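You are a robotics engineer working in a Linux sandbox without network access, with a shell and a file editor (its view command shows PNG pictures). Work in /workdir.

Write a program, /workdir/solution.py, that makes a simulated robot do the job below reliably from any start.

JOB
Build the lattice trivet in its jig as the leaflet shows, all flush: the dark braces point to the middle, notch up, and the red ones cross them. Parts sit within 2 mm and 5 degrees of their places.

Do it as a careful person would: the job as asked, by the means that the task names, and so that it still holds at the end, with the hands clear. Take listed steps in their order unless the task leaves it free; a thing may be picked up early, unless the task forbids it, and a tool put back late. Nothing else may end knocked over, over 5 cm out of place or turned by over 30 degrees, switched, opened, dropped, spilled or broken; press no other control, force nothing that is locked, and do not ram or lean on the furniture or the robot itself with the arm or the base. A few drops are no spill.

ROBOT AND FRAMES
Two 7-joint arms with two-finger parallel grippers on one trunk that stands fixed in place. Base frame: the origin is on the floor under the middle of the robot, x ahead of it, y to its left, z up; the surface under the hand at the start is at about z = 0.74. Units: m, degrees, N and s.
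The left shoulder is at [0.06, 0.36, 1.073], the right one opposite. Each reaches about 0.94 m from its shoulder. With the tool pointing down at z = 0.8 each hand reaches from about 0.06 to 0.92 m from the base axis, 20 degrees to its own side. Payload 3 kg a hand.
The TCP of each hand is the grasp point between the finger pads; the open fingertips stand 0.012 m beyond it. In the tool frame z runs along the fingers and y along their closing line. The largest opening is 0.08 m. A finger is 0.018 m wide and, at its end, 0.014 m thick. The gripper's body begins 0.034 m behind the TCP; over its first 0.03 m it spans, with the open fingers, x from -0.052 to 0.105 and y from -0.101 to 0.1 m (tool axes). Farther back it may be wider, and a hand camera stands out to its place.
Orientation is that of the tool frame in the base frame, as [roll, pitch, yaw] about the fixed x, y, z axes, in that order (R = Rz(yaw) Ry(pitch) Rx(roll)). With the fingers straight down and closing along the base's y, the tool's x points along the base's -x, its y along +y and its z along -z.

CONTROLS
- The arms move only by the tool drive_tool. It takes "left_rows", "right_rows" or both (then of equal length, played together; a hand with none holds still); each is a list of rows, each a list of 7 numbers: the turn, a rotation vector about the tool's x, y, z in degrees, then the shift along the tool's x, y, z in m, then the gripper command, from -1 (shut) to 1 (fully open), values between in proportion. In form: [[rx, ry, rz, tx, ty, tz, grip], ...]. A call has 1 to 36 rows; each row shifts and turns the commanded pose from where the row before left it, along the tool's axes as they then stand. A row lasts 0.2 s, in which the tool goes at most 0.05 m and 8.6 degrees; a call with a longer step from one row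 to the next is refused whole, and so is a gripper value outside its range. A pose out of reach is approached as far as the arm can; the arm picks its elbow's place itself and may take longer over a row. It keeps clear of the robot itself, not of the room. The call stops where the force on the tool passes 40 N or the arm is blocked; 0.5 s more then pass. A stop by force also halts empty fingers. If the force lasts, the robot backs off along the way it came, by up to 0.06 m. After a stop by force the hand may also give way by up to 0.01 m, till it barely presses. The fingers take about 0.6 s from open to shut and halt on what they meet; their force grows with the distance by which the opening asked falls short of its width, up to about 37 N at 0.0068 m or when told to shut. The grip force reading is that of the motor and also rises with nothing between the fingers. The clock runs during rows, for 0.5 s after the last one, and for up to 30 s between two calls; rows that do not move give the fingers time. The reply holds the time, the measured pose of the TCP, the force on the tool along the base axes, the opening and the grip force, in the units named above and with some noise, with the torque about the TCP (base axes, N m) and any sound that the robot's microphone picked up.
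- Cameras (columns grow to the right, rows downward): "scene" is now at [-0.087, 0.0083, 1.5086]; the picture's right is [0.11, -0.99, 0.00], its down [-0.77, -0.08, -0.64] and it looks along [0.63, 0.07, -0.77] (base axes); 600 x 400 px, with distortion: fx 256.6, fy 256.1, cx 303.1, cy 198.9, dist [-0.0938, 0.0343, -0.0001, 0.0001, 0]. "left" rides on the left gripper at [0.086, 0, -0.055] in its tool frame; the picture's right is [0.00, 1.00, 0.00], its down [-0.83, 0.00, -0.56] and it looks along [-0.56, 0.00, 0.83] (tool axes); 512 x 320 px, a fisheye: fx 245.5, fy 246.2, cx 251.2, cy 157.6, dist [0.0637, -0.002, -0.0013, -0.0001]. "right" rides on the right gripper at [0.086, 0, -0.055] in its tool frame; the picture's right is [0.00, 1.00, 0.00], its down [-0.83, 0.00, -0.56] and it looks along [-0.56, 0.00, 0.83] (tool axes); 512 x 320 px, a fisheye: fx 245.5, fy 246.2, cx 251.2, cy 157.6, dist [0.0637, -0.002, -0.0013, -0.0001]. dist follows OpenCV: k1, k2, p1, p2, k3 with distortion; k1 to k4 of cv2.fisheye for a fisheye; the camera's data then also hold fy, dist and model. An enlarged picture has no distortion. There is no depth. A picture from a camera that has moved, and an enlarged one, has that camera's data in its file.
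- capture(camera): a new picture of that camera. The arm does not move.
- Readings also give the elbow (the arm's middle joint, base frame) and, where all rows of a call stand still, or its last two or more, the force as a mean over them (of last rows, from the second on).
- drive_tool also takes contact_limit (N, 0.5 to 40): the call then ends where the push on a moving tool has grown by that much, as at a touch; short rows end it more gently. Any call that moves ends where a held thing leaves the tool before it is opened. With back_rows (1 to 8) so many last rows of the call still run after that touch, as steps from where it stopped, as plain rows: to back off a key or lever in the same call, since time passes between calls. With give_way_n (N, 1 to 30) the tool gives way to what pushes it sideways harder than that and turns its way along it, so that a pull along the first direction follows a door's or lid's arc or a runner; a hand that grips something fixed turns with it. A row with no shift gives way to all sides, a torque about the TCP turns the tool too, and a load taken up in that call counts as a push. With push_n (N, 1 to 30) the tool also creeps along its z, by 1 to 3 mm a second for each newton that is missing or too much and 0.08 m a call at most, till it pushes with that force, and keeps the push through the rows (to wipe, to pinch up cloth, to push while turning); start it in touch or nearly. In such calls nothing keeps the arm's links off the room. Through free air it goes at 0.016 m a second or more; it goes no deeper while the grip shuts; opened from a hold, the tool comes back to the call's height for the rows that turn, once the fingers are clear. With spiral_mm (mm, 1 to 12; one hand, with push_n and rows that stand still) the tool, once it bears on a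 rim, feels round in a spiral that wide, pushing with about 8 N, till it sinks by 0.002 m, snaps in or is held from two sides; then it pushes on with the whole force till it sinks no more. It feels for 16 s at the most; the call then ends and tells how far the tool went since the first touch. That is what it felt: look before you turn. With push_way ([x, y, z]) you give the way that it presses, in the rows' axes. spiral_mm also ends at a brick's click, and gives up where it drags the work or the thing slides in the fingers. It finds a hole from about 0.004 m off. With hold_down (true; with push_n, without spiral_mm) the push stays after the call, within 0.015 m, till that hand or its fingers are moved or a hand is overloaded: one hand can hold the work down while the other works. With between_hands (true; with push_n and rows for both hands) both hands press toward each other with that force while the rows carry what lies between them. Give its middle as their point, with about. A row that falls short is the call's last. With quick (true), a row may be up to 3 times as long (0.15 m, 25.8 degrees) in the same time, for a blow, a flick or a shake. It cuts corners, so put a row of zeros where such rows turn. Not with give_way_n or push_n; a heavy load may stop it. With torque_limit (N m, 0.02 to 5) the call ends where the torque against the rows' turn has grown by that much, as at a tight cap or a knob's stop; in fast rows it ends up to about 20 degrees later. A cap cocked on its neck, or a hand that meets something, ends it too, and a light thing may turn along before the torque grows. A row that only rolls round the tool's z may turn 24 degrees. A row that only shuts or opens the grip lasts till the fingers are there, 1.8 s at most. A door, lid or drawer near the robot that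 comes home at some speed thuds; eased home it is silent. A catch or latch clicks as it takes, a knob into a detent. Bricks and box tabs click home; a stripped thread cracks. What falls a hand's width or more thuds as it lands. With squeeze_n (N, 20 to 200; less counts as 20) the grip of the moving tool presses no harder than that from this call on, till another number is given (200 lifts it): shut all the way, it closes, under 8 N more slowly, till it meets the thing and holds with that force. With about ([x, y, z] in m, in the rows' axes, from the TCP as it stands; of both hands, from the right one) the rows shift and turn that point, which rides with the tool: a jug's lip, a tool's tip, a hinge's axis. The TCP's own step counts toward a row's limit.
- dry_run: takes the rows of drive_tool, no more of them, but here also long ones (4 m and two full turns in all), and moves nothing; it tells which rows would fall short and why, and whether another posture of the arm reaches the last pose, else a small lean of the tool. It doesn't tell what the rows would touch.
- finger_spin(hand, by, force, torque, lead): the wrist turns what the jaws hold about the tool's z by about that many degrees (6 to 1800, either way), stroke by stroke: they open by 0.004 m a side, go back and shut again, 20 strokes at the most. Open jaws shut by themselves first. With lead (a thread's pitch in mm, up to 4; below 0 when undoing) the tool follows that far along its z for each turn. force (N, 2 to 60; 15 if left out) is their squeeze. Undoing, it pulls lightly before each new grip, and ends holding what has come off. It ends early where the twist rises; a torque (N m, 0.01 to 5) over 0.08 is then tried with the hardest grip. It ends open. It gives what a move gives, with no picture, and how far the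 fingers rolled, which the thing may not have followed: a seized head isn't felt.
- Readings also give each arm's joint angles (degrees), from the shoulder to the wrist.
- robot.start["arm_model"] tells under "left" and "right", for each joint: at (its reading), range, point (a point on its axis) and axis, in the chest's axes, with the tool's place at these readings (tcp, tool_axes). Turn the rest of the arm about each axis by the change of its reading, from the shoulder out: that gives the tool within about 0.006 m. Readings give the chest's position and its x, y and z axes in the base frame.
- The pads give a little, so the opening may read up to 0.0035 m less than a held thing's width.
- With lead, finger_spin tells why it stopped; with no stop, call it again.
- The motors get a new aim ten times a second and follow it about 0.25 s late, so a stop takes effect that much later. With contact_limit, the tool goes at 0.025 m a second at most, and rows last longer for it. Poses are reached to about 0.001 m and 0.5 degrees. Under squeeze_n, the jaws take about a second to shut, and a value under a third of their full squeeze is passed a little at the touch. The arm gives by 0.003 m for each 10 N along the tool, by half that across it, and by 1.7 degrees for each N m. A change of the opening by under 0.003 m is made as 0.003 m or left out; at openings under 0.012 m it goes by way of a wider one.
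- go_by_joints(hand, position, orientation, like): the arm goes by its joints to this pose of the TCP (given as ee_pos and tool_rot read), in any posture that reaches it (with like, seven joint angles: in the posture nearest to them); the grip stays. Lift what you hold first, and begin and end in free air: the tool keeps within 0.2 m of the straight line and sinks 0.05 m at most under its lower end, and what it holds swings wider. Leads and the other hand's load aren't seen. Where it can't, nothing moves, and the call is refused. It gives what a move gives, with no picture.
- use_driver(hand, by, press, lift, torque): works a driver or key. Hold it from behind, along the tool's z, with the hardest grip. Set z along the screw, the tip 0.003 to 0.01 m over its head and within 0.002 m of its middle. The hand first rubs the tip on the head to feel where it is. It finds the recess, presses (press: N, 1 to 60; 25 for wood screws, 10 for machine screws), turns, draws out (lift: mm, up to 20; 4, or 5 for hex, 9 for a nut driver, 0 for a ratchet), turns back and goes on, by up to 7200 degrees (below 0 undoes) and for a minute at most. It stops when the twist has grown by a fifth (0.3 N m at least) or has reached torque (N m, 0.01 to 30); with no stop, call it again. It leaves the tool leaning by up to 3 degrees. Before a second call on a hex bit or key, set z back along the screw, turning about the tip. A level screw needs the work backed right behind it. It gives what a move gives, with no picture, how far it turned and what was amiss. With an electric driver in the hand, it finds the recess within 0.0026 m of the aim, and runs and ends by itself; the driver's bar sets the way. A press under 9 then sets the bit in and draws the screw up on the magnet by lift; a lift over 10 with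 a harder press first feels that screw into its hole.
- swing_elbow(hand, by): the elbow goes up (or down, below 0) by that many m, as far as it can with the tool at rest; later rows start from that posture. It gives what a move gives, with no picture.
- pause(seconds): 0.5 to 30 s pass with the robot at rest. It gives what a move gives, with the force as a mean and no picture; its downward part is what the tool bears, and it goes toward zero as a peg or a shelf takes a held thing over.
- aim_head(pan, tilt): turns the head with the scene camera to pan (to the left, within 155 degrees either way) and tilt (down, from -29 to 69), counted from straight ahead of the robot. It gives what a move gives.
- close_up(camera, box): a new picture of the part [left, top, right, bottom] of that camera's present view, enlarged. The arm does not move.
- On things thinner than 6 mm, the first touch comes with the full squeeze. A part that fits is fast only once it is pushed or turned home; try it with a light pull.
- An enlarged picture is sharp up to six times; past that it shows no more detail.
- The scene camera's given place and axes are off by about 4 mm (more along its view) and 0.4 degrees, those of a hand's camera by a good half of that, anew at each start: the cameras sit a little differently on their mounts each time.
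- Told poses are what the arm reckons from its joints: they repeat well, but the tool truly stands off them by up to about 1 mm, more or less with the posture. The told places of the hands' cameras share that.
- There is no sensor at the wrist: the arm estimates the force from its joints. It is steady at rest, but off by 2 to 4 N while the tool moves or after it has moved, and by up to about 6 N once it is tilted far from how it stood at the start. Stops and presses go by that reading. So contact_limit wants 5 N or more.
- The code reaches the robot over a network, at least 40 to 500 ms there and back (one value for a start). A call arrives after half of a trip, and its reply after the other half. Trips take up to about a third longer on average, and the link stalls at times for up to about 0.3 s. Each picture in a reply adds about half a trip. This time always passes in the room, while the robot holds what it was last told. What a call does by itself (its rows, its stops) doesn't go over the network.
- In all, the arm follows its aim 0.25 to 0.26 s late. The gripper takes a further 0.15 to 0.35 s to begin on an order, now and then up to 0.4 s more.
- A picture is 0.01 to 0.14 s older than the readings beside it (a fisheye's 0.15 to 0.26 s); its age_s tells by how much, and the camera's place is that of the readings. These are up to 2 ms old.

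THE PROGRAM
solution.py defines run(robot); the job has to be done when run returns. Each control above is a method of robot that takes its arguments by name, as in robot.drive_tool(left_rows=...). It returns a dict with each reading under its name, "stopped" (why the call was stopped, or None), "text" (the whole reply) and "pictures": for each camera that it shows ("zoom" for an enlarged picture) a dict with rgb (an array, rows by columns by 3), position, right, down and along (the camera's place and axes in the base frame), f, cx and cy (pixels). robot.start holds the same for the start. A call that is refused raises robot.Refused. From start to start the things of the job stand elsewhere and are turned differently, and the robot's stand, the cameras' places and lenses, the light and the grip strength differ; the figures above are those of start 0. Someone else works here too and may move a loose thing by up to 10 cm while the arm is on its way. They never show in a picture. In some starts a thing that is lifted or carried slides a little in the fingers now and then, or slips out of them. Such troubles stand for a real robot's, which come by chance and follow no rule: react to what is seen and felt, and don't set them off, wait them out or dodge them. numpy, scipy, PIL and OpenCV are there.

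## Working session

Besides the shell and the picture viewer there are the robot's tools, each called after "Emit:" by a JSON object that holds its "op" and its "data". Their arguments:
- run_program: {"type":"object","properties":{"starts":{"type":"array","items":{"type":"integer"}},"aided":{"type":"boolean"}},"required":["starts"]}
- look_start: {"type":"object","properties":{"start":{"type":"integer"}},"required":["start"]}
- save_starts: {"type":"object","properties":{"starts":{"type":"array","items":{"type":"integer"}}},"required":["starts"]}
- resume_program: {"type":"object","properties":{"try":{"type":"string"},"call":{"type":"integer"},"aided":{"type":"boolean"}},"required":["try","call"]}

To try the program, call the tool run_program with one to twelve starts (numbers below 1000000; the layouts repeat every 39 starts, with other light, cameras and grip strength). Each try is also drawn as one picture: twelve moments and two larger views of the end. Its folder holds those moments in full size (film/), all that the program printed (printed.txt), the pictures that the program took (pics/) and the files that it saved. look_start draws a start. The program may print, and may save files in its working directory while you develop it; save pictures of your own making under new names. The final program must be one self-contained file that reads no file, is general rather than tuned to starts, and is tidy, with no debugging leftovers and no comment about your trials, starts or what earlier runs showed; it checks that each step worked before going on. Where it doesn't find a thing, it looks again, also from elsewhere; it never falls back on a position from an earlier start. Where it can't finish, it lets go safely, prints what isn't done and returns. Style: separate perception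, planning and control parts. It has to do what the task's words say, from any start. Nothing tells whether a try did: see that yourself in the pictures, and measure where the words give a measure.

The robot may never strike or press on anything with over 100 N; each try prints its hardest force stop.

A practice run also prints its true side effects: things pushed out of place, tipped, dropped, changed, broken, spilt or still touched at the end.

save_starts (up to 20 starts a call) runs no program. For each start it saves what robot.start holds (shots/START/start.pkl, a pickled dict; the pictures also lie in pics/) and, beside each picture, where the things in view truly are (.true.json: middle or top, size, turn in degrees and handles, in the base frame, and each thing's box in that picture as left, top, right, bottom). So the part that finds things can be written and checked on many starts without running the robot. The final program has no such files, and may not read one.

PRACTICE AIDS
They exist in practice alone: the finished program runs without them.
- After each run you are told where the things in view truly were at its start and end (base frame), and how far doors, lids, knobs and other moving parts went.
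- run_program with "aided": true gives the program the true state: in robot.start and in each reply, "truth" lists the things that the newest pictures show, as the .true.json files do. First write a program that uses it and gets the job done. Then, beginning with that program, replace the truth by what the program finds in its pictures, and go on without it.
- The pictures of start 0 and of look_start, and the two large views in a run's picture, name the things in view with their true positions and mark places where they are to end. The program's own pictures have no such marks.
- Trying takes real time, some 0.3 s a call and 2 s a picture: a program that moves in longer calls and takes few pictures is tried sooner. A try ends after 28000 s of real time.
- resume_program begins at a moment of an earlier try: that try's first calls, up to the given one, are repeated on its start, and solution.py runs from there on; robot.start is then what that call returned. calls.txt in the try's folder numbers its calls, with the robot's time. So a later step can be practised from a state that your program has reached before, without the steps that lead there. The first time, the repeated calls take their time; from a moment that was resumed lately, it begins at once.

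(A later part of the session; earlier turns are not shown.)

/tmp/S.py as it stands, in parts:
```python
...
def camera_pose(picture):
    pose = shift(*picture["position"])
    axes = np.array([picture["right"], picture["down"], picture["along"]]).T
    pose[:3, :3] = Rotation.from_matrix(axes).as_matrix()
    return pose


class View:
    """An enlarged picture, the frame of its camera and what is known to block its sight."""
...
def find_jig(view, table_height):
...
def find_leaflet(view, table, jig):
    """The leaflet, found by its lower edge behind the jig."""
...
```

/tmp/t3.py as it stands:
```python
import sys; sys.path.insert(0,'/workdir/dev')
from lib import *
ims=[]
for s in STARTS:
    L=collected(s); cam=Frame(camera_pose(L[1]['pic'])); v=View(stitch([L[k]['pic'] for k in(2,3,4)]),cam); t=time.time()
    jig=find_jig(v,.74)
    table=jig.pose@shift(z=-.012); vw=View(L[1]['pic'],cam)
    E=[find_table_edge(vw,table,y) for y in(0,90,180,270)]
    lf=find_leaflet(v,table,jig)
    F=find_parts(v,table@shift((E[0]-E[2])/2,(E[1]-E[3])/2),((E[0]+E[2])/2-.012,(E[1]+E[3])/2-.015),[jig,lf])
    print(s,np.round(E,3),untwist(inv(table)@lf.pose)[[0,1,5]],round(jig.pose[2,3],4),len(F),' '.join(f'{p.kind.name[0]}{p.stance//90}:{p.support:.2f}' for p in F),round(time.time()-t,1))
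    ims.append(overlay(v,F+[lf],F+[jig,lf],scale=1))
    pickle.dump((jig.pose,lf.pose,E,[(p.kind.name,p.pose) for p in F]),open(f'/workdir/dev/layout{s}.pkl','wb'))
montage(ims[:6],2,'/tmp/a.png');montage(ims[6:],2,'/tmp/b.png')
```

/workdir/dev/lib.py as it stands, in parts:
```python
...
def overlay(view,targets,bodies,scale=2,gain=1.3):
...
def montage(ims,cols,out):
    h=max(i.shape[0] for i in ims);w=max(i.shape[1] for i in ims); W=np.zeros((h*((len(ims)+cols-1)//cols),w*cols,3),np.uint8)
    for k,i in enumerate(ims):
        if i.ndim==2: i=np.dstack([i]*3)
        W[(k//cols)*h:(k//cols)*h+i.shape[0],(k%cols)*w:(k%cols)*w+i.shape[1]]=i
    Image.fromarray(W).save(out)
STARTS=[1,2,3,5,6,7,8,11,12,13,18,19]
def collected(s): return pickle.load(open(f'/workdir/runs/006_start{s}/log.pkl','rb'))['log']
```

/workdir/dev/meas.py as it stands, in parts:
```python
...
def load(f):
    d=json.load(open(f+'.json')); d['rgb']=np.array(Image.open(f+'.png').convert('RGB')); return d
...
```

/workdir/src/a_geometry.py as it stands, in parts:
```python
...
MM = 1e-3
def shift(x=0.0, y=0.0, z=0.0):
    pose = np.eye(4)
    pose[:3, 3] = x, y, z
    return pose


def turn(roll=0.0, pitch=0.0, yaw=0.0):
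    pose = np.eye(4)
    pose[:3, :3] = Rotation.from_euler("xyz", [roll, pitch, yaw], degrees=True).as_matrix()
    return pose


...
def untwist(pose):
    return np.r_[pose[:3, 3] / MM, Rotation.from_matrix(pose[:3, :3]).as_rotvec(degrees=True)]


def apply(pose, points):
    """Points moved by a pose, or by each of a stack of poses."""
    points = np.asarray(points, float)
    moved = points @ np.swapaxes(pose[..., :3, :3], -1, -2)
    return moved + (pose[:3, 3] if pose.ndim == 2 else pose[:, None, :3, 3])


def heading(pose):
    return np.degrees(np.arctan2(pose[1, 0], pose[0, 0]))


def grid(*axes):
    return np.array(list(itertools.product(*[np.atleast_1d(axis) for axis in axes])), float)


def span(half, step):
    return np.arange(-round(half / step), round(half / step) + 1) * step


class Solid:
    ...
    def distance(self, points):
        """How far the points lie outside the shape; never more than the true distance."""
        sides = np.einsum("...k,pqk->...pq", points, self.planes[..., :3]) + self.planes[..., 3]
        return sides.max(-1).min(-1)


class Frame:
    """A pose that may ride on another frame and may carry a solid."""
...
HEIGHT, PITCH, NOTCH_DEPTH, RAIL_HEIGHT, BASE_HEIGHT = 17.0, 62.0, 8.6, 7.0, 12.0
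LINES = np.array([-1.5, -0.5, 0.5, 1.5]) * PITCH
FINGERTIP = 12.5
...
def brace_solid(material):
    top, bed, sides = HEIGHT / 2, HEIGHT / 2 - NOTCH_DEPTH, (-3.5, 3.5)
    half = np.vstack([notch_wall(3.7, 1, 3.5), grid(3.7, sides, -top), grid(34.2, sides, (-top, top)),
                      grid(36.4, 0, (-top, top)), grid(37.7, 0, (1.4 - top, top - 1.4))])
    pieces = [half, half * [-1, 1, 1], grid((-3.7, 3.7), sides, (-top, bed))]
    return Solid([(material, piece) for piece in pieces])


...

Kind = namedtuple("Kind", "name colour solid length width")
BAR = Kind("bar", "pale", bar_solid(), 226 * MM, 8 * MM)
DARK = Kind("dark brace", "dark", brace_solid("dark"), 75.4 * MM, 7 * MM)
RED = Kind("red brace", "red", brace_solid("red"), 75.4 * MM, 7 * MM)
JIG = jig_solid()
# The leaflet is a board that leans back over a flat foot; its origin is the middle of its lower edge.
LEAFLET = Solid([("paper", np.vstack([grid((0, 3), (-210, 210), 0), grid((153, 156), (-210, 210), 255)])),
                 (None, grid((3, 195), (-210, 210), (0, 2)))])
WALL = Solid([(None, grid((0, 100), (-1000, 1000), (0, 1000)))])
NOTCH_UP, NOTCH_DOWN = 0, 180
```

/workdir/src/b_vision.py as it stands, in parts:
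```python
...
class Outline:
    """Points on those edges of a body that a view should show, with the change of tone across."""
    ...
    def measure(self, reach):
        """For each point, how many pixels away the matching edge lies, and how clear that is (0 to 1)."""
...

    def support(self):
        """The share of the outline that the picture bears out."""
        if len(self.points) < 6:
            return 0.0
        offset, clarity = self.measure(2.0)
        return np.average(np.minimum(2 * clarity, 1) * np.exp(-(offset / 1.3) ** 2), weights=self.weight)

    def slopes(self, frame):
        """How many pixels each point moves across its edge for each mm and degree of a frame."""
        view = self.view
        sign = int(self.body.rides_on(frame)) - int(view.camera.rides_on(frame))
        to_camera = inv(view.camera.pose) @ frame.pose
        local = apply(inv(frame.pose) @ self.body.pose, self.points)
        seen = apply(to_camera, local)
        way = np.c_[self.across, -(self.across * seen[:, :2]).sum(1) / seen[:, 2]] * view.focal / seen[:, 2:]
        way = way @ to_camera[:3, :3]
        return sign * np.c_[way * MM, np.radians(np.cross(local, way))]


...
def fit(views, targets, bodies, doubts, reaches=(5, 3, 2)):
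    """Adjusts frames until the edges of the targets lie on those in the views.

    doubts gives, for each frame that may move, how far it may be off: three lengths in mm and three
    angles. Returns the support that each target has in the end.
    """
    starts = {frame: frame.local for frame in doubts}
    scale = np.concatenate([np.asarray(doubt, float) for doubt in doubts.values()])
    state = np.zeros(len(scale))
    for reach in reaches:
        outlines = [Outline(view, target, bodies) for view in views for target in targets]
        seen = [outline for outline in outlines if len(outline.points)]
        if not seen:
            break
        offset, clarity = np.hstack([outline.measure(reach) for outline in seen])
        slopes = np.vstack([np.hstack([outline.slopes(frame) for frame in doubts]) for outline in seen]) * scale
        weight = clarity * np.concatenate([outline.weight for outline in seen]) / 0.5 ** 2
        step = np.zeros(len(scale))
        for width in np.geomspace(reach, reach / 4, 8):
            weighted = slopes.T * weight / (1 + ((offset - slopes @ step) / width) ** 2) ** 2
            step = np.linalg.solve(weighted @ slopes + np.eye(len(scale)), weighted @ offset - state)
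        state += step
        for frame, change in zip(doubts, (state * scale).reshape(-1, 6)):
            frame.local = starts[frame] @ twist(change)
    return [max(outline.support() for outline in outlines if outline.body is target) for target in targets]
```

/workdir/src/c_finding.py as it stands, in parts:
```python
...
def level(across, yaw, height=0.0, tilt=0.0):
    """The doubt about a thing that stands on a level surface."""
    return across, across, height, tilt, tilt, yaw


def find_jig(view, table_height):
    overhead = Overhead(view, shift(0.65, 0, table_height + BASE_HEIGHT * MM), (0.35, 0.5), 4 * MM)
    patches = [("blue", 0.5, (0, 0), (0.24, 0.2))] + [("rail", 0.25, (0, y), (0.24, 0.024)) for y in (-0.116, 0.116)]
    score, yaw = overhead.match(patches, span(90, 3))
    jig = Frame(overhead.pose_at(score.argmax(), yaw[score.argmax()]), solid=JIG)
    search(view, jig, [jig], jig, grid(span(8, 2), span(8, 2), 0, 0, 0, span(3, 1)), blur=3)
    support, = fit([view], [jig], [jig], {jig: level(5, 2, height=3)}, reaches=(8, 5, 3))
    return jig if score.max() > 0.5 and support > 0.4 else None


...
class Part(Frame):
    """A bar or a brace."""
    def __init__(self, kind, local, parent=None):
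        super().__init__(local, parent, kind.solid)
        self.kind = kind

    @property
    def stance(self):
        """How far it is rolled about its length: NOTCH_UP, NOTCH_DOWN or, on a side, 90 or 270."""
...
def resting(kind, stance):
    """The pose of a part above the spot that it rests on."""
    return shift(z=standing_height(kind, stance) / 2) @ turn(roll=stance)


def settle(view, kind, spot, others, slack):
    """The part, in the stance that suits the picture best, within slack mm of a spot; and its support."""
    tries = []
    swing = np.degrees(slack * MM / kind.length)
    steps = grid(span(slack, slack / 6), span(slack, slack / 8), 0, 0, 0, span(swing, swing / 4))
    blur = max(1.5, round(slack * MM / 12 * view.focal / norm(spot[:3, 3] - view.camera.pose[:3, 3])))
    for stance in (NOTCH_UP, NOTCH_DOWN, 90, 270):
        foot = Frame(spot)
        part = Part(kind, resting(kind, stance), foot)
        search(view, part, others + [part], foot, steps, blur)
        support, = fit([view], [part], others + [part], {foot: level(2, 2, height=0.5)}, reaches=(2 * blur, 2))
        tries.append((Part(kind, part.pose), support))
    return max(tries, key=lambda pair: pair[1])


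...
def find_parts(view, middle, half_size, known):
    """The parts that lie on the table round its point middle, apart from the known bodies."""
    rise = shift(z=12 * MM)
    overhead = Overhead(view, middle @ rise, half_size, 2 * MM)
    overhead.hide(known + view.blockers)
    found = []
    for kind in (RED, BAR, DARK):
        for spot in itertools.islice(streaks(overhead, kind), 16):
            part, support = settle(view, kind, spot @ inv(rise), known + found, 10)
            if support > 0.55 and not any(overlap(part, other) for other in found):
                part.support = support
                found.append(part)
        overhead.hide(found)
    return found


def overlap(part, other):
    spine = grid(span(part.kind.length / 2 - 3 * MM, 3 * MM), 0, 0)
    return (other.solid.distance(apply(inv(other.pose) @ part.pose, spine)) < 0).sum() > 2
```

View /tmp/a.png

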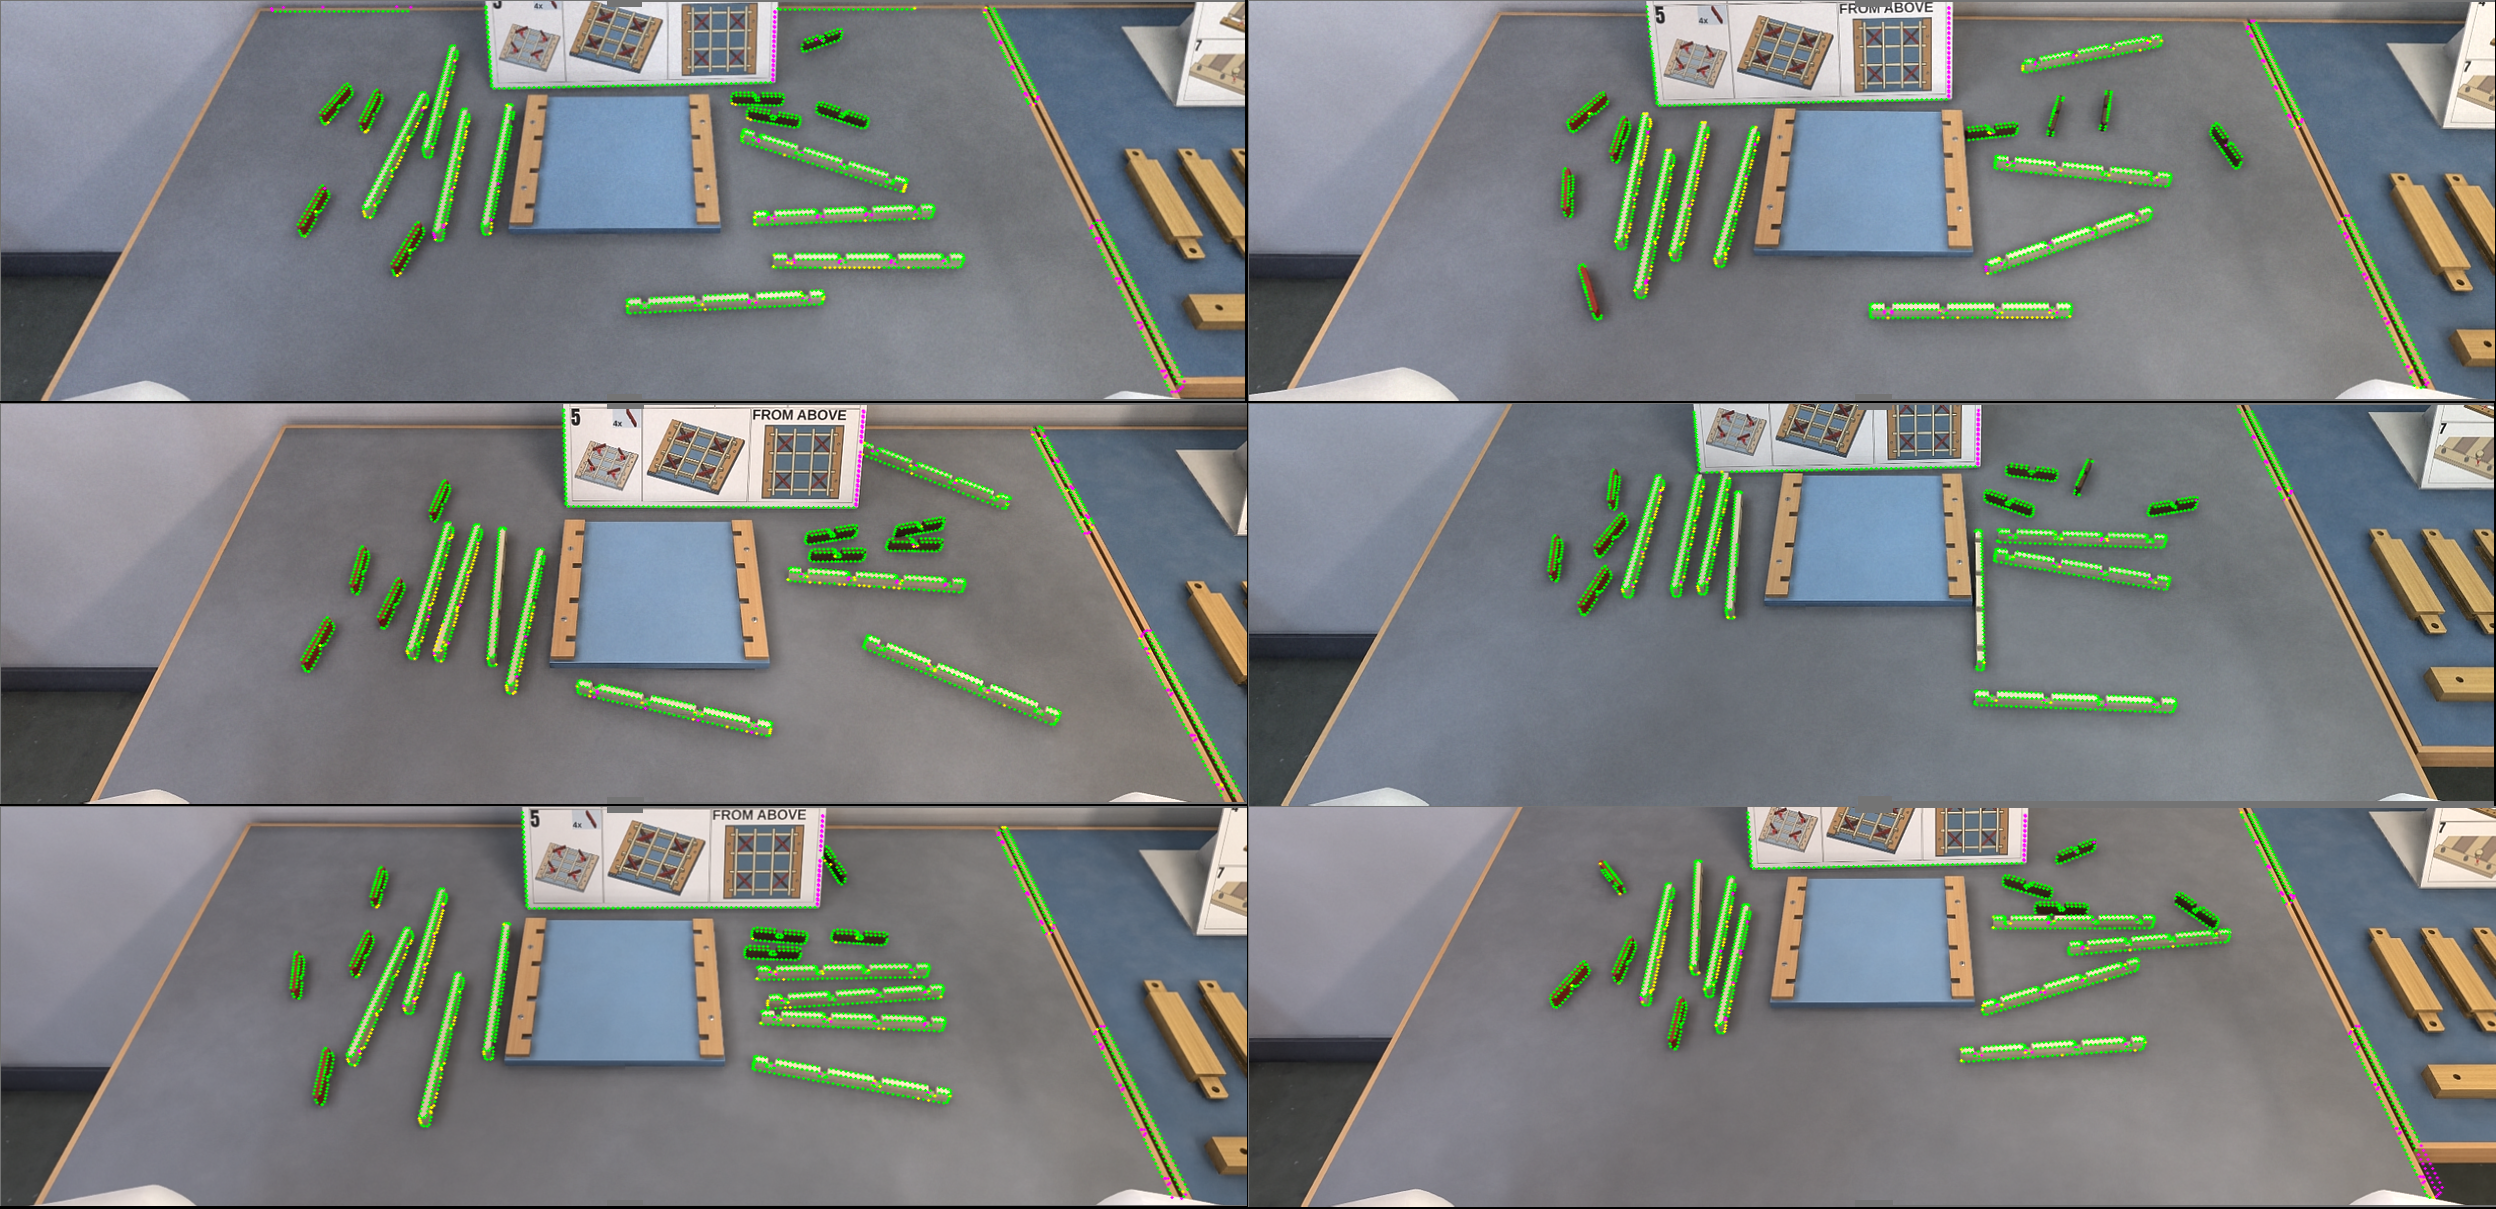

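```bash
cd /workdir && python3 - <<'E'
p='/workdir/src/a_geometry.py'; s=open(p).read()
s=s.replace("(-210, 210)","(-214, 214)")
open(p,'w').write(s)
p='/workdir/src/b_vision.py'; s=open(p).read()
a=s.index('    def support(self):'); b=s.index('    def slopes(')
s=s[:a]+'''    def agreement(self):
        """The share of the outline that the picture bears out, and the weight of the whole outline."""
        if len(self.points) < 6:
            return 0.0, 0.0
        offset, clarity = self.measure(2.0)
        borne_out = np.minimum(2 * clarity, 1) * np.exp(-(offset / 1.3) ** 2)
        return np.average(borne_out, weights=self.weight, returned=True)

'''+s[b:]
s=s.replace('''    return [max(outline.support() for outline in outlines if outline.body is target) for target in targets]
''','''

def support(view, body, bodies):
    return Outline(view, body, bodies).agreement()[0]
''').replace('''angles. Returns the support that each target has in the end.''','angles.')
open(p,'w').write(s)
p='/workdir/src/c_finding.py'; s=open(p).read()
s=s.replace('''    support, = fit([view], [jig], [jig], {jig: level(5, 2, height=3)}, reaches=(8, 5, 3))
    return jig if score.max() > 0.5 and support > 0.4 else None''','''    fit([view], [jig], [jig], {jig: level(5, 2, height=3)}, reaches=(8, 5, 3))
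    return jig if score.max() > 0.5 and support(view, jig, [jig]) > 0.4 else None''')
s=s.replace('''        support, = fit([view], [part], others + [part], {foot: level(2, 2, height=0.5)}, reaches=(2 * blur, 2))
        tries.append((Part(kind, part.pose), support))
    return max(tries, key=lambda pair: pair[1])''','''        fit([view], [part], others + [part], {foot: level(2, 2, height=0.5)}, reaches=(2 * blur, 2))
        share, weight = Outline(view, part, others + [part]).agreement()
        tries.append(((share - 0.5) * weight * (1.1 if stance in kind.stances else 1), Part(kind, part.pose), share))
    return max(tries, key=lambda attempt: attempt[0])[1:]''')
s=s.replace('''            part, support = settle(view, kind, spot @ inv(rise), known + found, 10)
            if support > 0.55 and not any(overlap(part, other) for other in found):
                part.support = support
''','''            part, share = settle(view, kind, spot @ inv(rise), known + found, 10)
            inside = (np.abs(apply(inv(middle) @ part.pose, part.spine)[:, :2]) < half_size).all()
            if share > 0.55 and inside and not any(overlap(part, other) for other in found):
                part.support = share
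''').replace('''    spine = grid(span(part.kind.length / 2 - 3 * MM, 3 * MM), 0, 0)
    return (other.solid.distance(apply(inv(other.pose) @ part.pose, spine)) < 0).sum() > 2''','''    return (other.solid.distance(apply(inv(other.pose) @ part.pose, part.spine)) < 0).sum() > 2''').replace('''        self.kind = kind

''','''        self.kind = kind
        self.spine = grid(span(kind.length / 2 - 2 * MM, 4 * MM), 0, 0)

''')
open(p,'w').write(s)
p='/workdir/src/a_geometry.py'; s=open(p).read()
s=s.replace("NOTCH_UP, NOTCH_DOWN = 0, 180\n","")
s=s.replace('''Kind = namedtuple("Kind", "name colour solid length width")''','''NOTCH_UP, NOTCH_DOWN = 0, 180
Kind = namedtuple("Kind", "name colour solid length width stances")''').replace("226 * MM, 8 * MM)","226 * MM, 8 * MM, (NOTCH_UP, NOTCH_DOWN))").replace('brace_solid("dark"), 75.4 * MM, 7 * MM)','brace_solid("dark"), 75.4 * MM, 7 * MM, (NOTCH_UP,))').replace('brace_solid("red"), 75.4 * MM, 7 * MM)','brace_solid("red"), 75.4 * MM, 7 * MM, (NOTCH_DOWN,))')
open(p,'w').write(s)
E
python3 /tmp/t3.py
cat > src/d_planning.py <<'E'


# ------------------------------------------------------------------------------------------------
# Planning
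# ------------------------------------------------------------------------------------------------

# A place is where a part belongs, in the jig's frame. Lowered into it, the part first meets something
# when it is entry above its seat; the fingers hold its top depth deep and let go short above the seat.
Place = namedtuple("Place", "name kind stance pose entry depth short")


def leaflet_steps():
    """The sixteen places, in the order of the leaflet."""
    def place(name, kind, stance, x, y, yaw, entry=HEIGHT, depth=8.0, short=0.0):
        pose = shift(x * MM, y * MM) @ turn(yaw=yaw) @ resting(kind, stance)
        return Place(name, kind, stance, pose, entry * MM, depth * MM, short * MM)

    corners = list(enumerate(grid((PITCH, -PITCH), (PITCH, -PITCH)), 1))
    return ([place(f"lower bar {n}", BAR, NOTCH_UP, x, 0, 90, entry=RAIL_HEIGHT) for n, x in enumerate(-LINES, 1)]
            + [place(f"upper bar {n}", BAR, NOTCH_DOWN, 0, y, 0) for n, y in enumerate(LINES[[1, 2, 0, 3]], 1)]
            + [place(f"dark brace {n}", DARK, NOTCH_UP, x, y, 45 * np.sign(x * y), depth=9) for n, (x, y) in corners]
            + [place(f"red brace {n}", RED, NOTCH_DOWN, x, y, -45 * np.sign(x * y), depth=6.5, short=8)
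               for n, (x, y) in corners])


class Scene:
    """What is known of the table and the things on it."""

    def __init__(self, jig):
        self.jig = jig
        self.lattice = Frame(np.eye(4), jig)
        self.leaflet = self.wall = self.middle = self.half_size = None
        self.loose, self.built = [], []

    @property
    def table(self):
        return self.jig.pose @ shift(z=-BASE_HEIGHT * MM)

    def bodies(self, without=None):
        fixed = [body for body in (self.jig, self.leaflet) if body]
        return fixed + [part for part in self.built + self.loose if part is not without]

    def clearance(self, poses, points, without=None):
        """How near the points (x, y, z, radius), moved by any of the poses, come to anything; 0.02 m at most."""
        moved = apply(np.reshape(poses, (-1, 4, 4)), points[:, :3]).reshape(-1, 3)
        radii = np.resize(points[:, 3], len(moved))
        least = min(0.02, (moved[:, 2] - radii).min() - self.table[2, 3])
        for body in self.bodies(without) + [self.wall]:
            local = apply(inv(body.pose), moved)
            near = ((local > body.solid.low - 0.025) & (local < body.solid.high + 0.025)).all(1)
            least = (body.solid.distance(local[near]) - radii[near]).min(initial=least)
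        return least


SIDES = {"right": -1, "left": 1}
ARM_LENGTH, HAND_LENGTH, WRIST_OFFSET, WRIST_RANGE = 0.7194, 0.207, 0.088, (-209, 119)
CARRY_HEIGHT = (BASE_HEIGHT + HEIGHT + 20) * MM


def shoulder(side):
    return np.array([0.06, 0.36 * SIDES[side], 1.073])


def wrist_state(side, poses):
    """For tool poses, the wrist's distance from the shoulder and the angle of its last joint."""
    tool_x, tool_z = poses[..., :3, 0], poses[..., :3, 2]
    flange = poses[..., :3, 3] - HAND_LENGTH * tool_z - shoulder(side)
    outward = flange - (flange * tool_z).sum(-1, keepdims=True) * tool_z
    outward /= norm(outward, axis=-1, keepdims=True)
    roll = np.degrees(np.arctan2((np.cross(outward, tool_x) * tool_z).sum(-1), -(outward * tool_x).sum(-1)))
    return norm(flange - WRIST_OFFSET * outward, axis=-1), (SIDES[side] * roll + 225) % 360 - 225


def strain(side, poses):
    """A cost for tool poses near the arm's limits; infinite beyond them."""
    stretch, roll = wrist_state(side, poses)
    spare_length = np.minimum(ARM_LENGTH - stretch, stretch - 0.24)
    spare_roll = np.minimum(roll - WRIST_RANGE[0], WRIST_RANGE[1] - roll)
    cost = 4 * np.maximum(1 - spare_length / 0.025, 0) ** 2 + 3 * np.maximum(1 - spare_roll / 20, 0) ** 2
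    return np.where((spare_length > 0.002) & (spare_roll > 3), cost, np.inf)


def hand_points(opening):
    """Points (x, y, z, radius) that cover the hand, in the tool frame."""
    y = opening / MM / 2
    half = np.vstack([
        grid(span(9, 4.5), y + np.array([0, 7, 14]), (FINGERTIP, 6, 0, -7), 0),
        grid(span(10, 10), y + 20, -18, 1), grid(span(10, 10), y + 26, -27, 1),
        grid(span(18, 9), np.linspace(0, 94, 12), -40, 6), grid(span(14, 7), 97, (-44, -52, -65, -80, -95), 7),
        grid((-22, 22), np.linspace(0, 94, 10), (-55, -70), 7), grid((-28, 28), np.linspace(0, 90, 8), -95, 8),
        grid((-49, -40), (0, 13), (-40, -52, -64, -76), 6), grid((78, 88, 95), (0, 11), (-47, -58), 6),
        grid(102, (0, 11), (-58, -70), 6), grid(span(60, 30), (0, 30, 60), -125, 20)])
    return np.vstack([half, half * [1, -1, 1, 1]]) * MM


def load_points(kind, hold):
    """Points (x, y, z, radius) that cover a part in the hand."""
    spine = apply(hold, grid(span(kind.length / 2 - 4 * MM, 8 * MM), 0, (-5 * MM, 5 * MM)))
    return np.c_[spine, np.full(len(spine), 6 * MM)]


def sweep(side, start, goal):
    """Tool poses from start to goal, each a row from the last, turning the way that the wrist allows."""
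    ends = []
    for pose in (start, goal):
        roll, pitch, yaw = Rotation.from_matrix(pose[:3, :3]).as_euler("xyz", degrees=True)
        bearing = np.degrees(np.arctan2(*(pose[:3, 3] - shoulder(side))[1::-1]))
        expected = bearing + 180 + SIDES[side] * wrist_state(side, pose)[1]
        ends.append(np.r_[pose[:3, 3], roll % 360, pitch, yaw + 360 * round((expected - yaw) / 360)])
    change = ends[1] - ends[0]
    count = int(1.6 * max(norm(change[:3]) / 0.048, np.abs(change[3:]).sum() / 8.4)) + 1
    shares = (1 - np.cos(np.linspace(0, np.pi, count + 1)[1:])) / 2
    return np.array([shift(*step[:3]) @ turn(*step[3:]) for step in ends[0] + shares[:, None] * change])


def route(scene, side, start, goal, points, without=None):
    """Tool poses from start to goal that keep the points clear, or None; it turns well before the leaflet."""
    def drawn_back(pose, limit):
        return shift(min(limit - pose[0, 3], 0)) @ pose

    front = scene.leaflet.pose[0, 3]
    ways = [[]] + [[drawn_back(start, front - gap), drawn_back(goal, front - gap)] for gap in (0.12, 0.2, 0.3)]
    for way in ways:
        stops = [start] + way + [goal]
        path = np.concatenate([sweep(side, a, b) for a, b in zip(stops, stops[1:])])
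        needed = min(0.015, scene.clearance([start, goal], points, without) - MM)
        if np.isfinite(strain(side, path)).all() and scene.clearance(path, points, without) > needed:
            return path
    return None


def grip_pose(top, yaw, offset, lean, depth):
    """The tool over a part's spot: its camera toward yaw, its fingertips offset that way and depth below top."""
    tip = shift(offset, 0, top - depth + 9 * MM * abs(np.sin(np.radians(lean))))
    return turn(yaw=yaw) @ tip @ turn(pitch=lean) @ turn(roll=180) @ shift(z=-FINGERTIP * MM)


# A carry takes a part with the tool at pick (in the frame of its spot) and the fingers opening wide.
# The part then lies at hold in the tool frame, and is brought to the pose goal.
Carry = namedtuple("Carry", "cost side part pick opening width hold goal")


def lifted(pose, height):
    return shift(z=height) @ pose


def crowding(clearance):
    return 3 * max(1 - clearance / 0.006, 0) ** 2 if clearance > 0.0005 else np.inf


def pick_opening(scene, part, tool, width):
    """The best opening with which to come down on a part, and the cost of its nearness to other things."""
    way_down = [lifted(tool, height) for height in (0, 0.01, 0.025, CARRY_HEIGHT)]
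    openings = np.unique(np.minimum(width + np.array([0.006, 0.01, 0.016]), 0.08))
    return min((crowding(scene.clearance(way_down, hand_points(opening))), -opening) for opening in openings)


def cheapest(options, extra_cost):
    """The option of the least cost with its extra cost, which is slow to work out, added."""
    best = None
    for option in sorted((option for option in options if np.isfinite(option.cost)), key=lambda each: each.cost):
        if best and option.cost >= best.cost:
            break
        option = extra_cost(option)
        if np.isfinite(option.cost) and (not best or option.cost < best.cost):
            best = option
    return best


def with_room(scene, carry, short=0.0):
    """The carry with its opening chosen, and the cost of tight spots and of a missing route added."""
    part, pick, drop = carry.part, carry.part.spot @ carry.pick, lifted(carry.goal @ inv(carry.hold), short)
    cost, opening = pick_opening(scene, part, pick, carry.opening)
    if np.isfinite(cost):
        cost += crowding(scene.clearance(drop, hand_points(min(carry.width + 0.006, 0.08)), without=part))
    if np.isfinite(cost):
        points = np.vstack([hand_points(carry.width), load_points(part.kind, carry.hold)])
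        above = lifted(drop, scene.table[2, 3] + CARRY_HEIGHT + HEIGHT * MM / 2 - carry.goal[2, 3] - short)
        if route(scene, carry.side, lifted(pick, CARRY_HEIGHT), above, points, without=part) is None:
            cost = np.inf
    return carry._replace(cost=carry.cost + cost, opening=-opening)


def seat_pose(scene, place, flip, roll):
    """A part's pose in its place, rolled a little about the line where it enters."""
    pivot = place.pose @ turn(roll=-place.stance) @ shift(z=place.entry - HEIGHT * MM / 2)
    return scene.lattice.pose @ pivot @ turn(yaw=flip) @ turn(roll=roll) @ inv(pivot) @ place.pose


def plan_placing(scene, parts, place):
    """The best carry that takes one of the parts straight to its place, or None."""
    kind, options = place.kind, []
    offset = PITCH * MM if kind is BAR else 0.0
    rolls = (0, 3, -3, 6, -6) if place.entry < HEIGHT * MM else (0,)
    for end, lean in grid((0, 180), (0, 7, -7, 14, -14)):
        pick = grip_pose(HEIGHT * MM, end, offset, lean, place.depth)
        hold = inv(pick) @ resting(kind, place.stance)
        for side, flip, roll in itertools.product(SIDES, (0, 180), rolls):
            goal = seat_pose(scene, place, flip, roll)
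            cost = (lean / 10) ** 2 + abs(roll) / 3 + strain(side, goal @ inv(hold))
            options += [Carry(cost + strain(side, part.spot @ pick) + 0.5 * norm(part.pose[:3, 3] - shoulder(side)),
                              side, part, pick, kind.width, kind.width, hold, goal) for part in parts]
    return cheapest(options, lambda carry: with_room(scene, carry, place.short))
E
cat > /tmp/t5.py <<'E'
import sys; sys.path.insert(0,'/workdir/dev')
from lib import *
K={k.name:k for k in(BAR,DARK,RED)}
def scene_of(s):
    j,lf,E,P=pickle.load(open(f'/workdir/dev/layout{s}.pkl','rb'))
    d=shift(z=.752-j[2,3])
    sc=Scene(Frame(d@j,solid=JIG)); sc.leaflet=Frame(d@lf,solid=LEAFLET); sc.wall=Frame(sc.table@shift(E[0]),solid=WALL)
    sc.middle=sc.table@shift((E[0]-E[2])/2,(E[1]-E[3])/2); sc.half_size=np.array([(E[0]+E[2])/2,(E[1]+E[3])/2])-.015
    sc.loose=[Part(K[n],d@p) for n,p in P]; return sc
if __name__=='__main__':
  for s in STARTS:
    sc=scene_of(s); out=[]; t=time.time()
    for pl in leaflet_steps():
        c=plan_placing(sc,[p for p in sc.loose if p.kind is pl.kind and p.stance==pl.stance],pl)
        if c: sc.loose.remove(c.part); out.append(f'{c.side[0]}{c.cost:.1f}')
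        else: out.append('--')
        sc.built.append(Part(pl.kind,pl.pose,sc.lattice))
    print(s,' '.join(out),round(time.time()-t,1),[(p.kind.name,(p.pose[:2,3]*1e3).round().tolist(),round(heading(p.pose))) for p in sc.loose])
E
python3 /tmp/t5.py
```

```text
1 [0.356 0.596 0.431 0.608] [162.611 -24.643   1.56 ] 0.7494 16 r2:0.94 r2:0.93 r2:0.91 r2:0.94 b2:0.79 b2:0.83 b0:0.89 b0:0.85 b2:0.84 b0:0.84 b2:0.89 b0:0.88 d0:0.86 d0:0.94 d0:0.92 d0:0.93 6.4
2 [0.365 0.602 0.431 0.602] [156.334  94.399   2.206] 0.7544 16 r2:0.97 r2:0.97 r2:0.96 r2:0.96 b2:0.77 b0:0.86 b2:0.74 b2:0.82 b2:0.81 b0:0.85 b0:0.86 b0:0.89 d0:0.93 d0:0.93 d0:0.99 d2:0.99 6.1
3 [0.356 0.599 0.431 0.605] [168.571 -80.712  -0.161] 0.7489 16 r2:0.97 r2:0.97 r2:0.97 r2:0.97 b2:0.76 b0:0.80 b2:0.82 b2:0.84 b0:0.85 b0:0.89 b0:0.91 b0:0.90 d0:0.97 d0:0.96 d0:0.90 d0:0.96 6.5
5 [0.356 0.602 0.434 0.605] [152.847  47.559   2.005] 0.7583 16 r2:0.97 r2:0.97 r2:0.97 r2:0.97 b2:0.81 b2:0.87 b0:0.93 b2:0.85 b2:0.96 b0:0.92 b0:0.89 b0:0.90 d0:0.95 d0:0.97 d0:0.97 d2:0.98 6.2
6 [0.356 0.599 0.437 0.605] [164.274 -78.84    0.474] 0.7545 16 r2:0.95 r2:0.96 r2:0.97 r2:0.95 b2:0.83 b2:0.85 b2:0.73 b0:0.80 b0:0.89 b0:0.90 b0:0.89 b0:0.91 d0:0.94 d0:0.94 d0:0.94 d0:0.93 6.4
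7 [0.359 0.596 0.437 0.608] [169.399 -22.308   1.76 ] 0.7455 16 r2:0.93 r2:0.97 r2:0.95 r2:0.96 b2:0.77 b0:0.88 b0:0.88 b0:0.76 b0:0.72 b0:0.78 b0:0.93 b0:0.91 d0:0.92 d0:0.97 d0:0.98 d0:0.97 6.3
8 [0.356 0.218 0.431 0.605] [160.852  13.814   0.77 ] 0.7519 9 b2:0.80 b0:0.87 b0:0.91 b0:0.86 b0:0.90 d0:0.93 d0:0.96 d0:0.89 d0:0.93 4.9
11 [0.356 0.224 0.431 0.602] [162.965  87.529   0.254] 0.754 9 b2:0.72 b0:0.82 b0:0.84 b0:0.91 b0:0.87 d0:0.89 d0:0.92 d0:0.87 d0:0.92 5.0
12 [0.356 0.596 0.434 0.605] [161.051  62.222  -0.351] 0.7538 16 r2:0.97 r2:0.96 r2:0.95 r2:0.95 b2:0.78 b0:0.73 b2:0.85 b2:0.79 b0:0.90 b0:0.90 b0:0.90 b0:0.91 d0:0.97 d0:0.97 d0:0.96 d0:0.95 6.0
13 [0.359 0.599 0.431 0.605] [159.757 -46.028   0.489] 0.7534 16 r2:0.97 r2:0.98 r2:0.98 r2:0.97 b0:0.69 b0:0.72 b0:0.68 b2:0.77 b0:0.92 b0:0.86 b0:0.90 b0:0.90 d0:0.97 d0:0.95 d0:0.97 d0:0.96 6.5
18 [0.356 0.599 0.431 0.605] [162.776  23.15    2.437] 0.7484 16 r2:0.98 r2:0.98 r2:0.97 r2:0.97 b2:0.82 b2:0.80 b2:0.81 b2:0.83 b0:0.92 b0:0.85 b0:0.83 b0:0.88 d0:0.96 d0:0.96 d0:0.97 d0:0.97 6.6
19 [0.353 0.596 0.434 0.605] [166.185  15.998  -1.376] 0.7425 16 r2:0.96 r2:0.97 r2:0.98 r2:0.97 b0:0.65 b0:0.68 b0:0.84 b0:0.68 b0:0.82 b0:0.88 b0:0.76 b0:0.84 d0:0.97 d0:0.96 d0:0.98 d0:0.95 6.6
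1 l0.3 r0.3 r0.3 r0.4 l0.3 l0.4 l1.7 l2.1 r2.6 r0.4 -- -- l2.0 l2.0 l2.1 l2.1 3.3 [('dark brace', [935.0, -277.0], -63), ('dark brace', [796.0, -162.0], 88)]
2 r0.3 r0.3 r0.3 -- l0.3 l0.3 l1.7 l1.7 r0.8 r0.4 r0.4 -- l1.9 l2.0 l2.0 l2.1 3.1 [('bar', [892.0, -301.0], -74), ('dark brace', [763.0, -297.0], -15)]
3 r0.3 r0.3 l0.3 r0.3 l0.3 l0.3 l1.7 -- r0.4 r0.5 r0.4 r2.5 l2.0 l2.0 l2.0 l2.1 3.7 [('bar', [854.0, -426.0], 55)]
5 l1.8 r0.3 r0.3 r0.4 l0.4 l0.4 l1.7 l1.7 -- r1.3 r0.4 r4.1 l2.0 -- l2.0 l2.1 2.6 [('red brace', [814.0, 410.0], 9), ('dark brace', [840.0, -277.0], -24)]
6 r0.3 r0.3 r0.3 r0.3 l0.3 l0.3 l1.7 -- r0.5 r0.4 r1.7 -- l2.0 l2.0 l2.0 l2.1 3.2 [('bar', [628.0, 192.0], 1), ('dark brace', [880.0, -284.0], 15)]
7 l3.1 r0.3 r0.4 r0.4 l0.4 -- -- -- -- r2.9 r0.4 r1.3 l2.1 -- l2.0 l2.0 2.0 [('red brace', [860.0, 425.0], 36), ('bar', [678.0, 217.0], -2), ('bar', [779.0, 284.0], 8), ('bar', [739.0, 244.0], 0), ('dark brace', [924.0, -281.0], -60)]
8 l0.3 r0.3 r0.3 r0.4 l0.3 -- -- -- l2.6 r0.4 r4.2 -- -- -- -- -- 1.1 [('dark brace', [714.0, -14.0], -25)]
11 l0.3 r0.3 r0.3 r0.3 l0.3 -- -- -- l0.4 r0.4 r0.4 -- -- -- -- -- 0.4 [('dark brace', [845.0, -80.0], 76)]
12 r1.5 r0.3 r0.3 r0.4 l0.4 l0.4 l2.4 -- r1.7 r0.4 r1.5 r3.3 l3.3 -- l2.0 l2.1 2.2 [('red brace', [809.0, 280.0], 10), ('bar', [691.0, 190.0], 1)]
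13 r0.3 r0.3 l0.3 r0.3 l2.5 -- -- -- r0.3 r0.4 r0.4 r0.4 l2.0 l2.0 l2.1 l2.1 3.3 [('bar', [618.0, 230.0], 1), ('bar', [716.0, 286.0], 0), ('bar', [883.0, -368.0], 51)]
18 r0.3 r0.3 r0.3 r0.4 l0.3 l0.3 l1.8 l1.7 r1.1 r0.4 r0.5 r0.4 l2.0 l2.1 l2.0 l2.1 3.1 []
19 l0.7 l0.4 r0.3 l0.4 -- -- -- -- -- -- r1.4 r0.5 l2.0 l3.2 l2.1 -- 1.5 [('red brace', [917.0, 364.0], -18), ('bar', [752.0, 352.0], -2), ('bar', [726.0, 302.0], 2), ('bar', [702.0, -244.0], -79), ('bar', [760.0, -183.0], 85), ('dark brace', [854.0, -188.0], 82), ('dark brace', [894.0, -177.0], 79)]
```

```bash
cd /workdir && cat > /tmp/t6.py <<'E'
import sys; sys.path.insert(0,'/workdir/dev'); sys.path.insert(0,'/tmp')
from lib import *
ims=[]
for s in (1,3,8,12):
    L=collected(s); cam=Frame(camera_pose(L[1]['pic'])); v=View(L[1]['pic'],cam); vm=View(L[3]['pic'],cam)
    jig=find_jig(vm,.74); table=jig.pose@shift(z=-.012)
    lf=find_leaflet(v,table,jig); print(untwist(inv(table)@lf.pose))
    o=Outline(v,lf,[lf,jig]); off,cl=o.measure(5)
    for nm,m in(('left',o.points[:,1]>.213),('right',o.points[:,1]<-.213),('top',o.points[:,2]>.254),('bottom',o.points[:,2]<.001)):
        print(nm,m.sum(),np.round((off*o.across[:,0 if nm in('left','right') else 1])[m][::3],1))
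    ims.append(overlay(v,[lf],[jig,lf],scale=4,gain=1)[0:620,800:1750])
montage(ims,2,'/tmp/a.png')
E
python3 /tmp/t6.py
```

```text
[162.466 -23.533   0.      0.      0.      1.619]
left 47 [0.3 0.3 0.3 0.4 0.2 0.2 0.3 0.3 0.1 0.2 0.1 0.1 0.2 0.1 0.2 0.1]
right 44 [-1.  -1.  -1.1 -1.  -1.1 -1.1 -1.  -1.2 -0.9 -0.9 -0.8 -0.9 -0.9 -0.8 -0.8]
top 0 []
bottom 31 [-0.   0.1  0.   0.1  0.1  0.1  0.1  0.1  0.1  0.2  0.2]
[169.924 -80.109   0.      0.      0.      0.455]
left 47 [ 0.8  0.6  0.6  0.4  0.4  0.2  0.2  0.1 -0.   0.1  0.1  0.3  0.3  0.5  0.5  0.6]
right 46 [-0.4 -0.6 -0.7 -0.8 -1.  -1.1 -1.2 -1.4 -1.2 -1.  -0.8 -0.7 -0.5 -0.4 -0.3 -0.1]
top 0 []
bottom 32 [-0.3 -0.1 -0.   0.2  0.2  0.2  0.5  0.5  0.7  0.8  0.9]
[163.158  14.696   0.      0.      0.     -0.112]
left 46 [ 0.1  0.2  0.4  0.6  0.8  0.8  1.   1.2  0.8  0.6  0.5  0.4  0.3  0.1 -0.1 -0.2]
right 47 [-0.8 -0.7 -0.5 -0.4 -0.2 -0.2 -0.2  0.   0.1 -0.1 -0.1 -0.1 -0.3 -0.4 -0.7 -0.8]
top 0 []
bottom 32 [ 1.3  1.4  1.2  1.   0.8  0.7  0.7  0.3  0.1 -0.1 -0. ]
[160.386  64.175   0.      0.      0.     -0.026]
left 45 [0.7 0.6 0.7 0.7 0.7 0.6 0.7 0.8 0.5 0.4 0.6 0.6 0.6 0.6 0.6]
right 45 [-0.6 -0.7 -0.8 -0.9 -0.9 -0.9 -0.9 -1.1 -0.8 -0.7 -0.7 -0.7 -0.7 -0.6 -0.6]
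top 0 []
bottom 30 [-0.1  0.1  0.1  0.1  0.   0.1  0.2  0.2  0.2  0.2]
```

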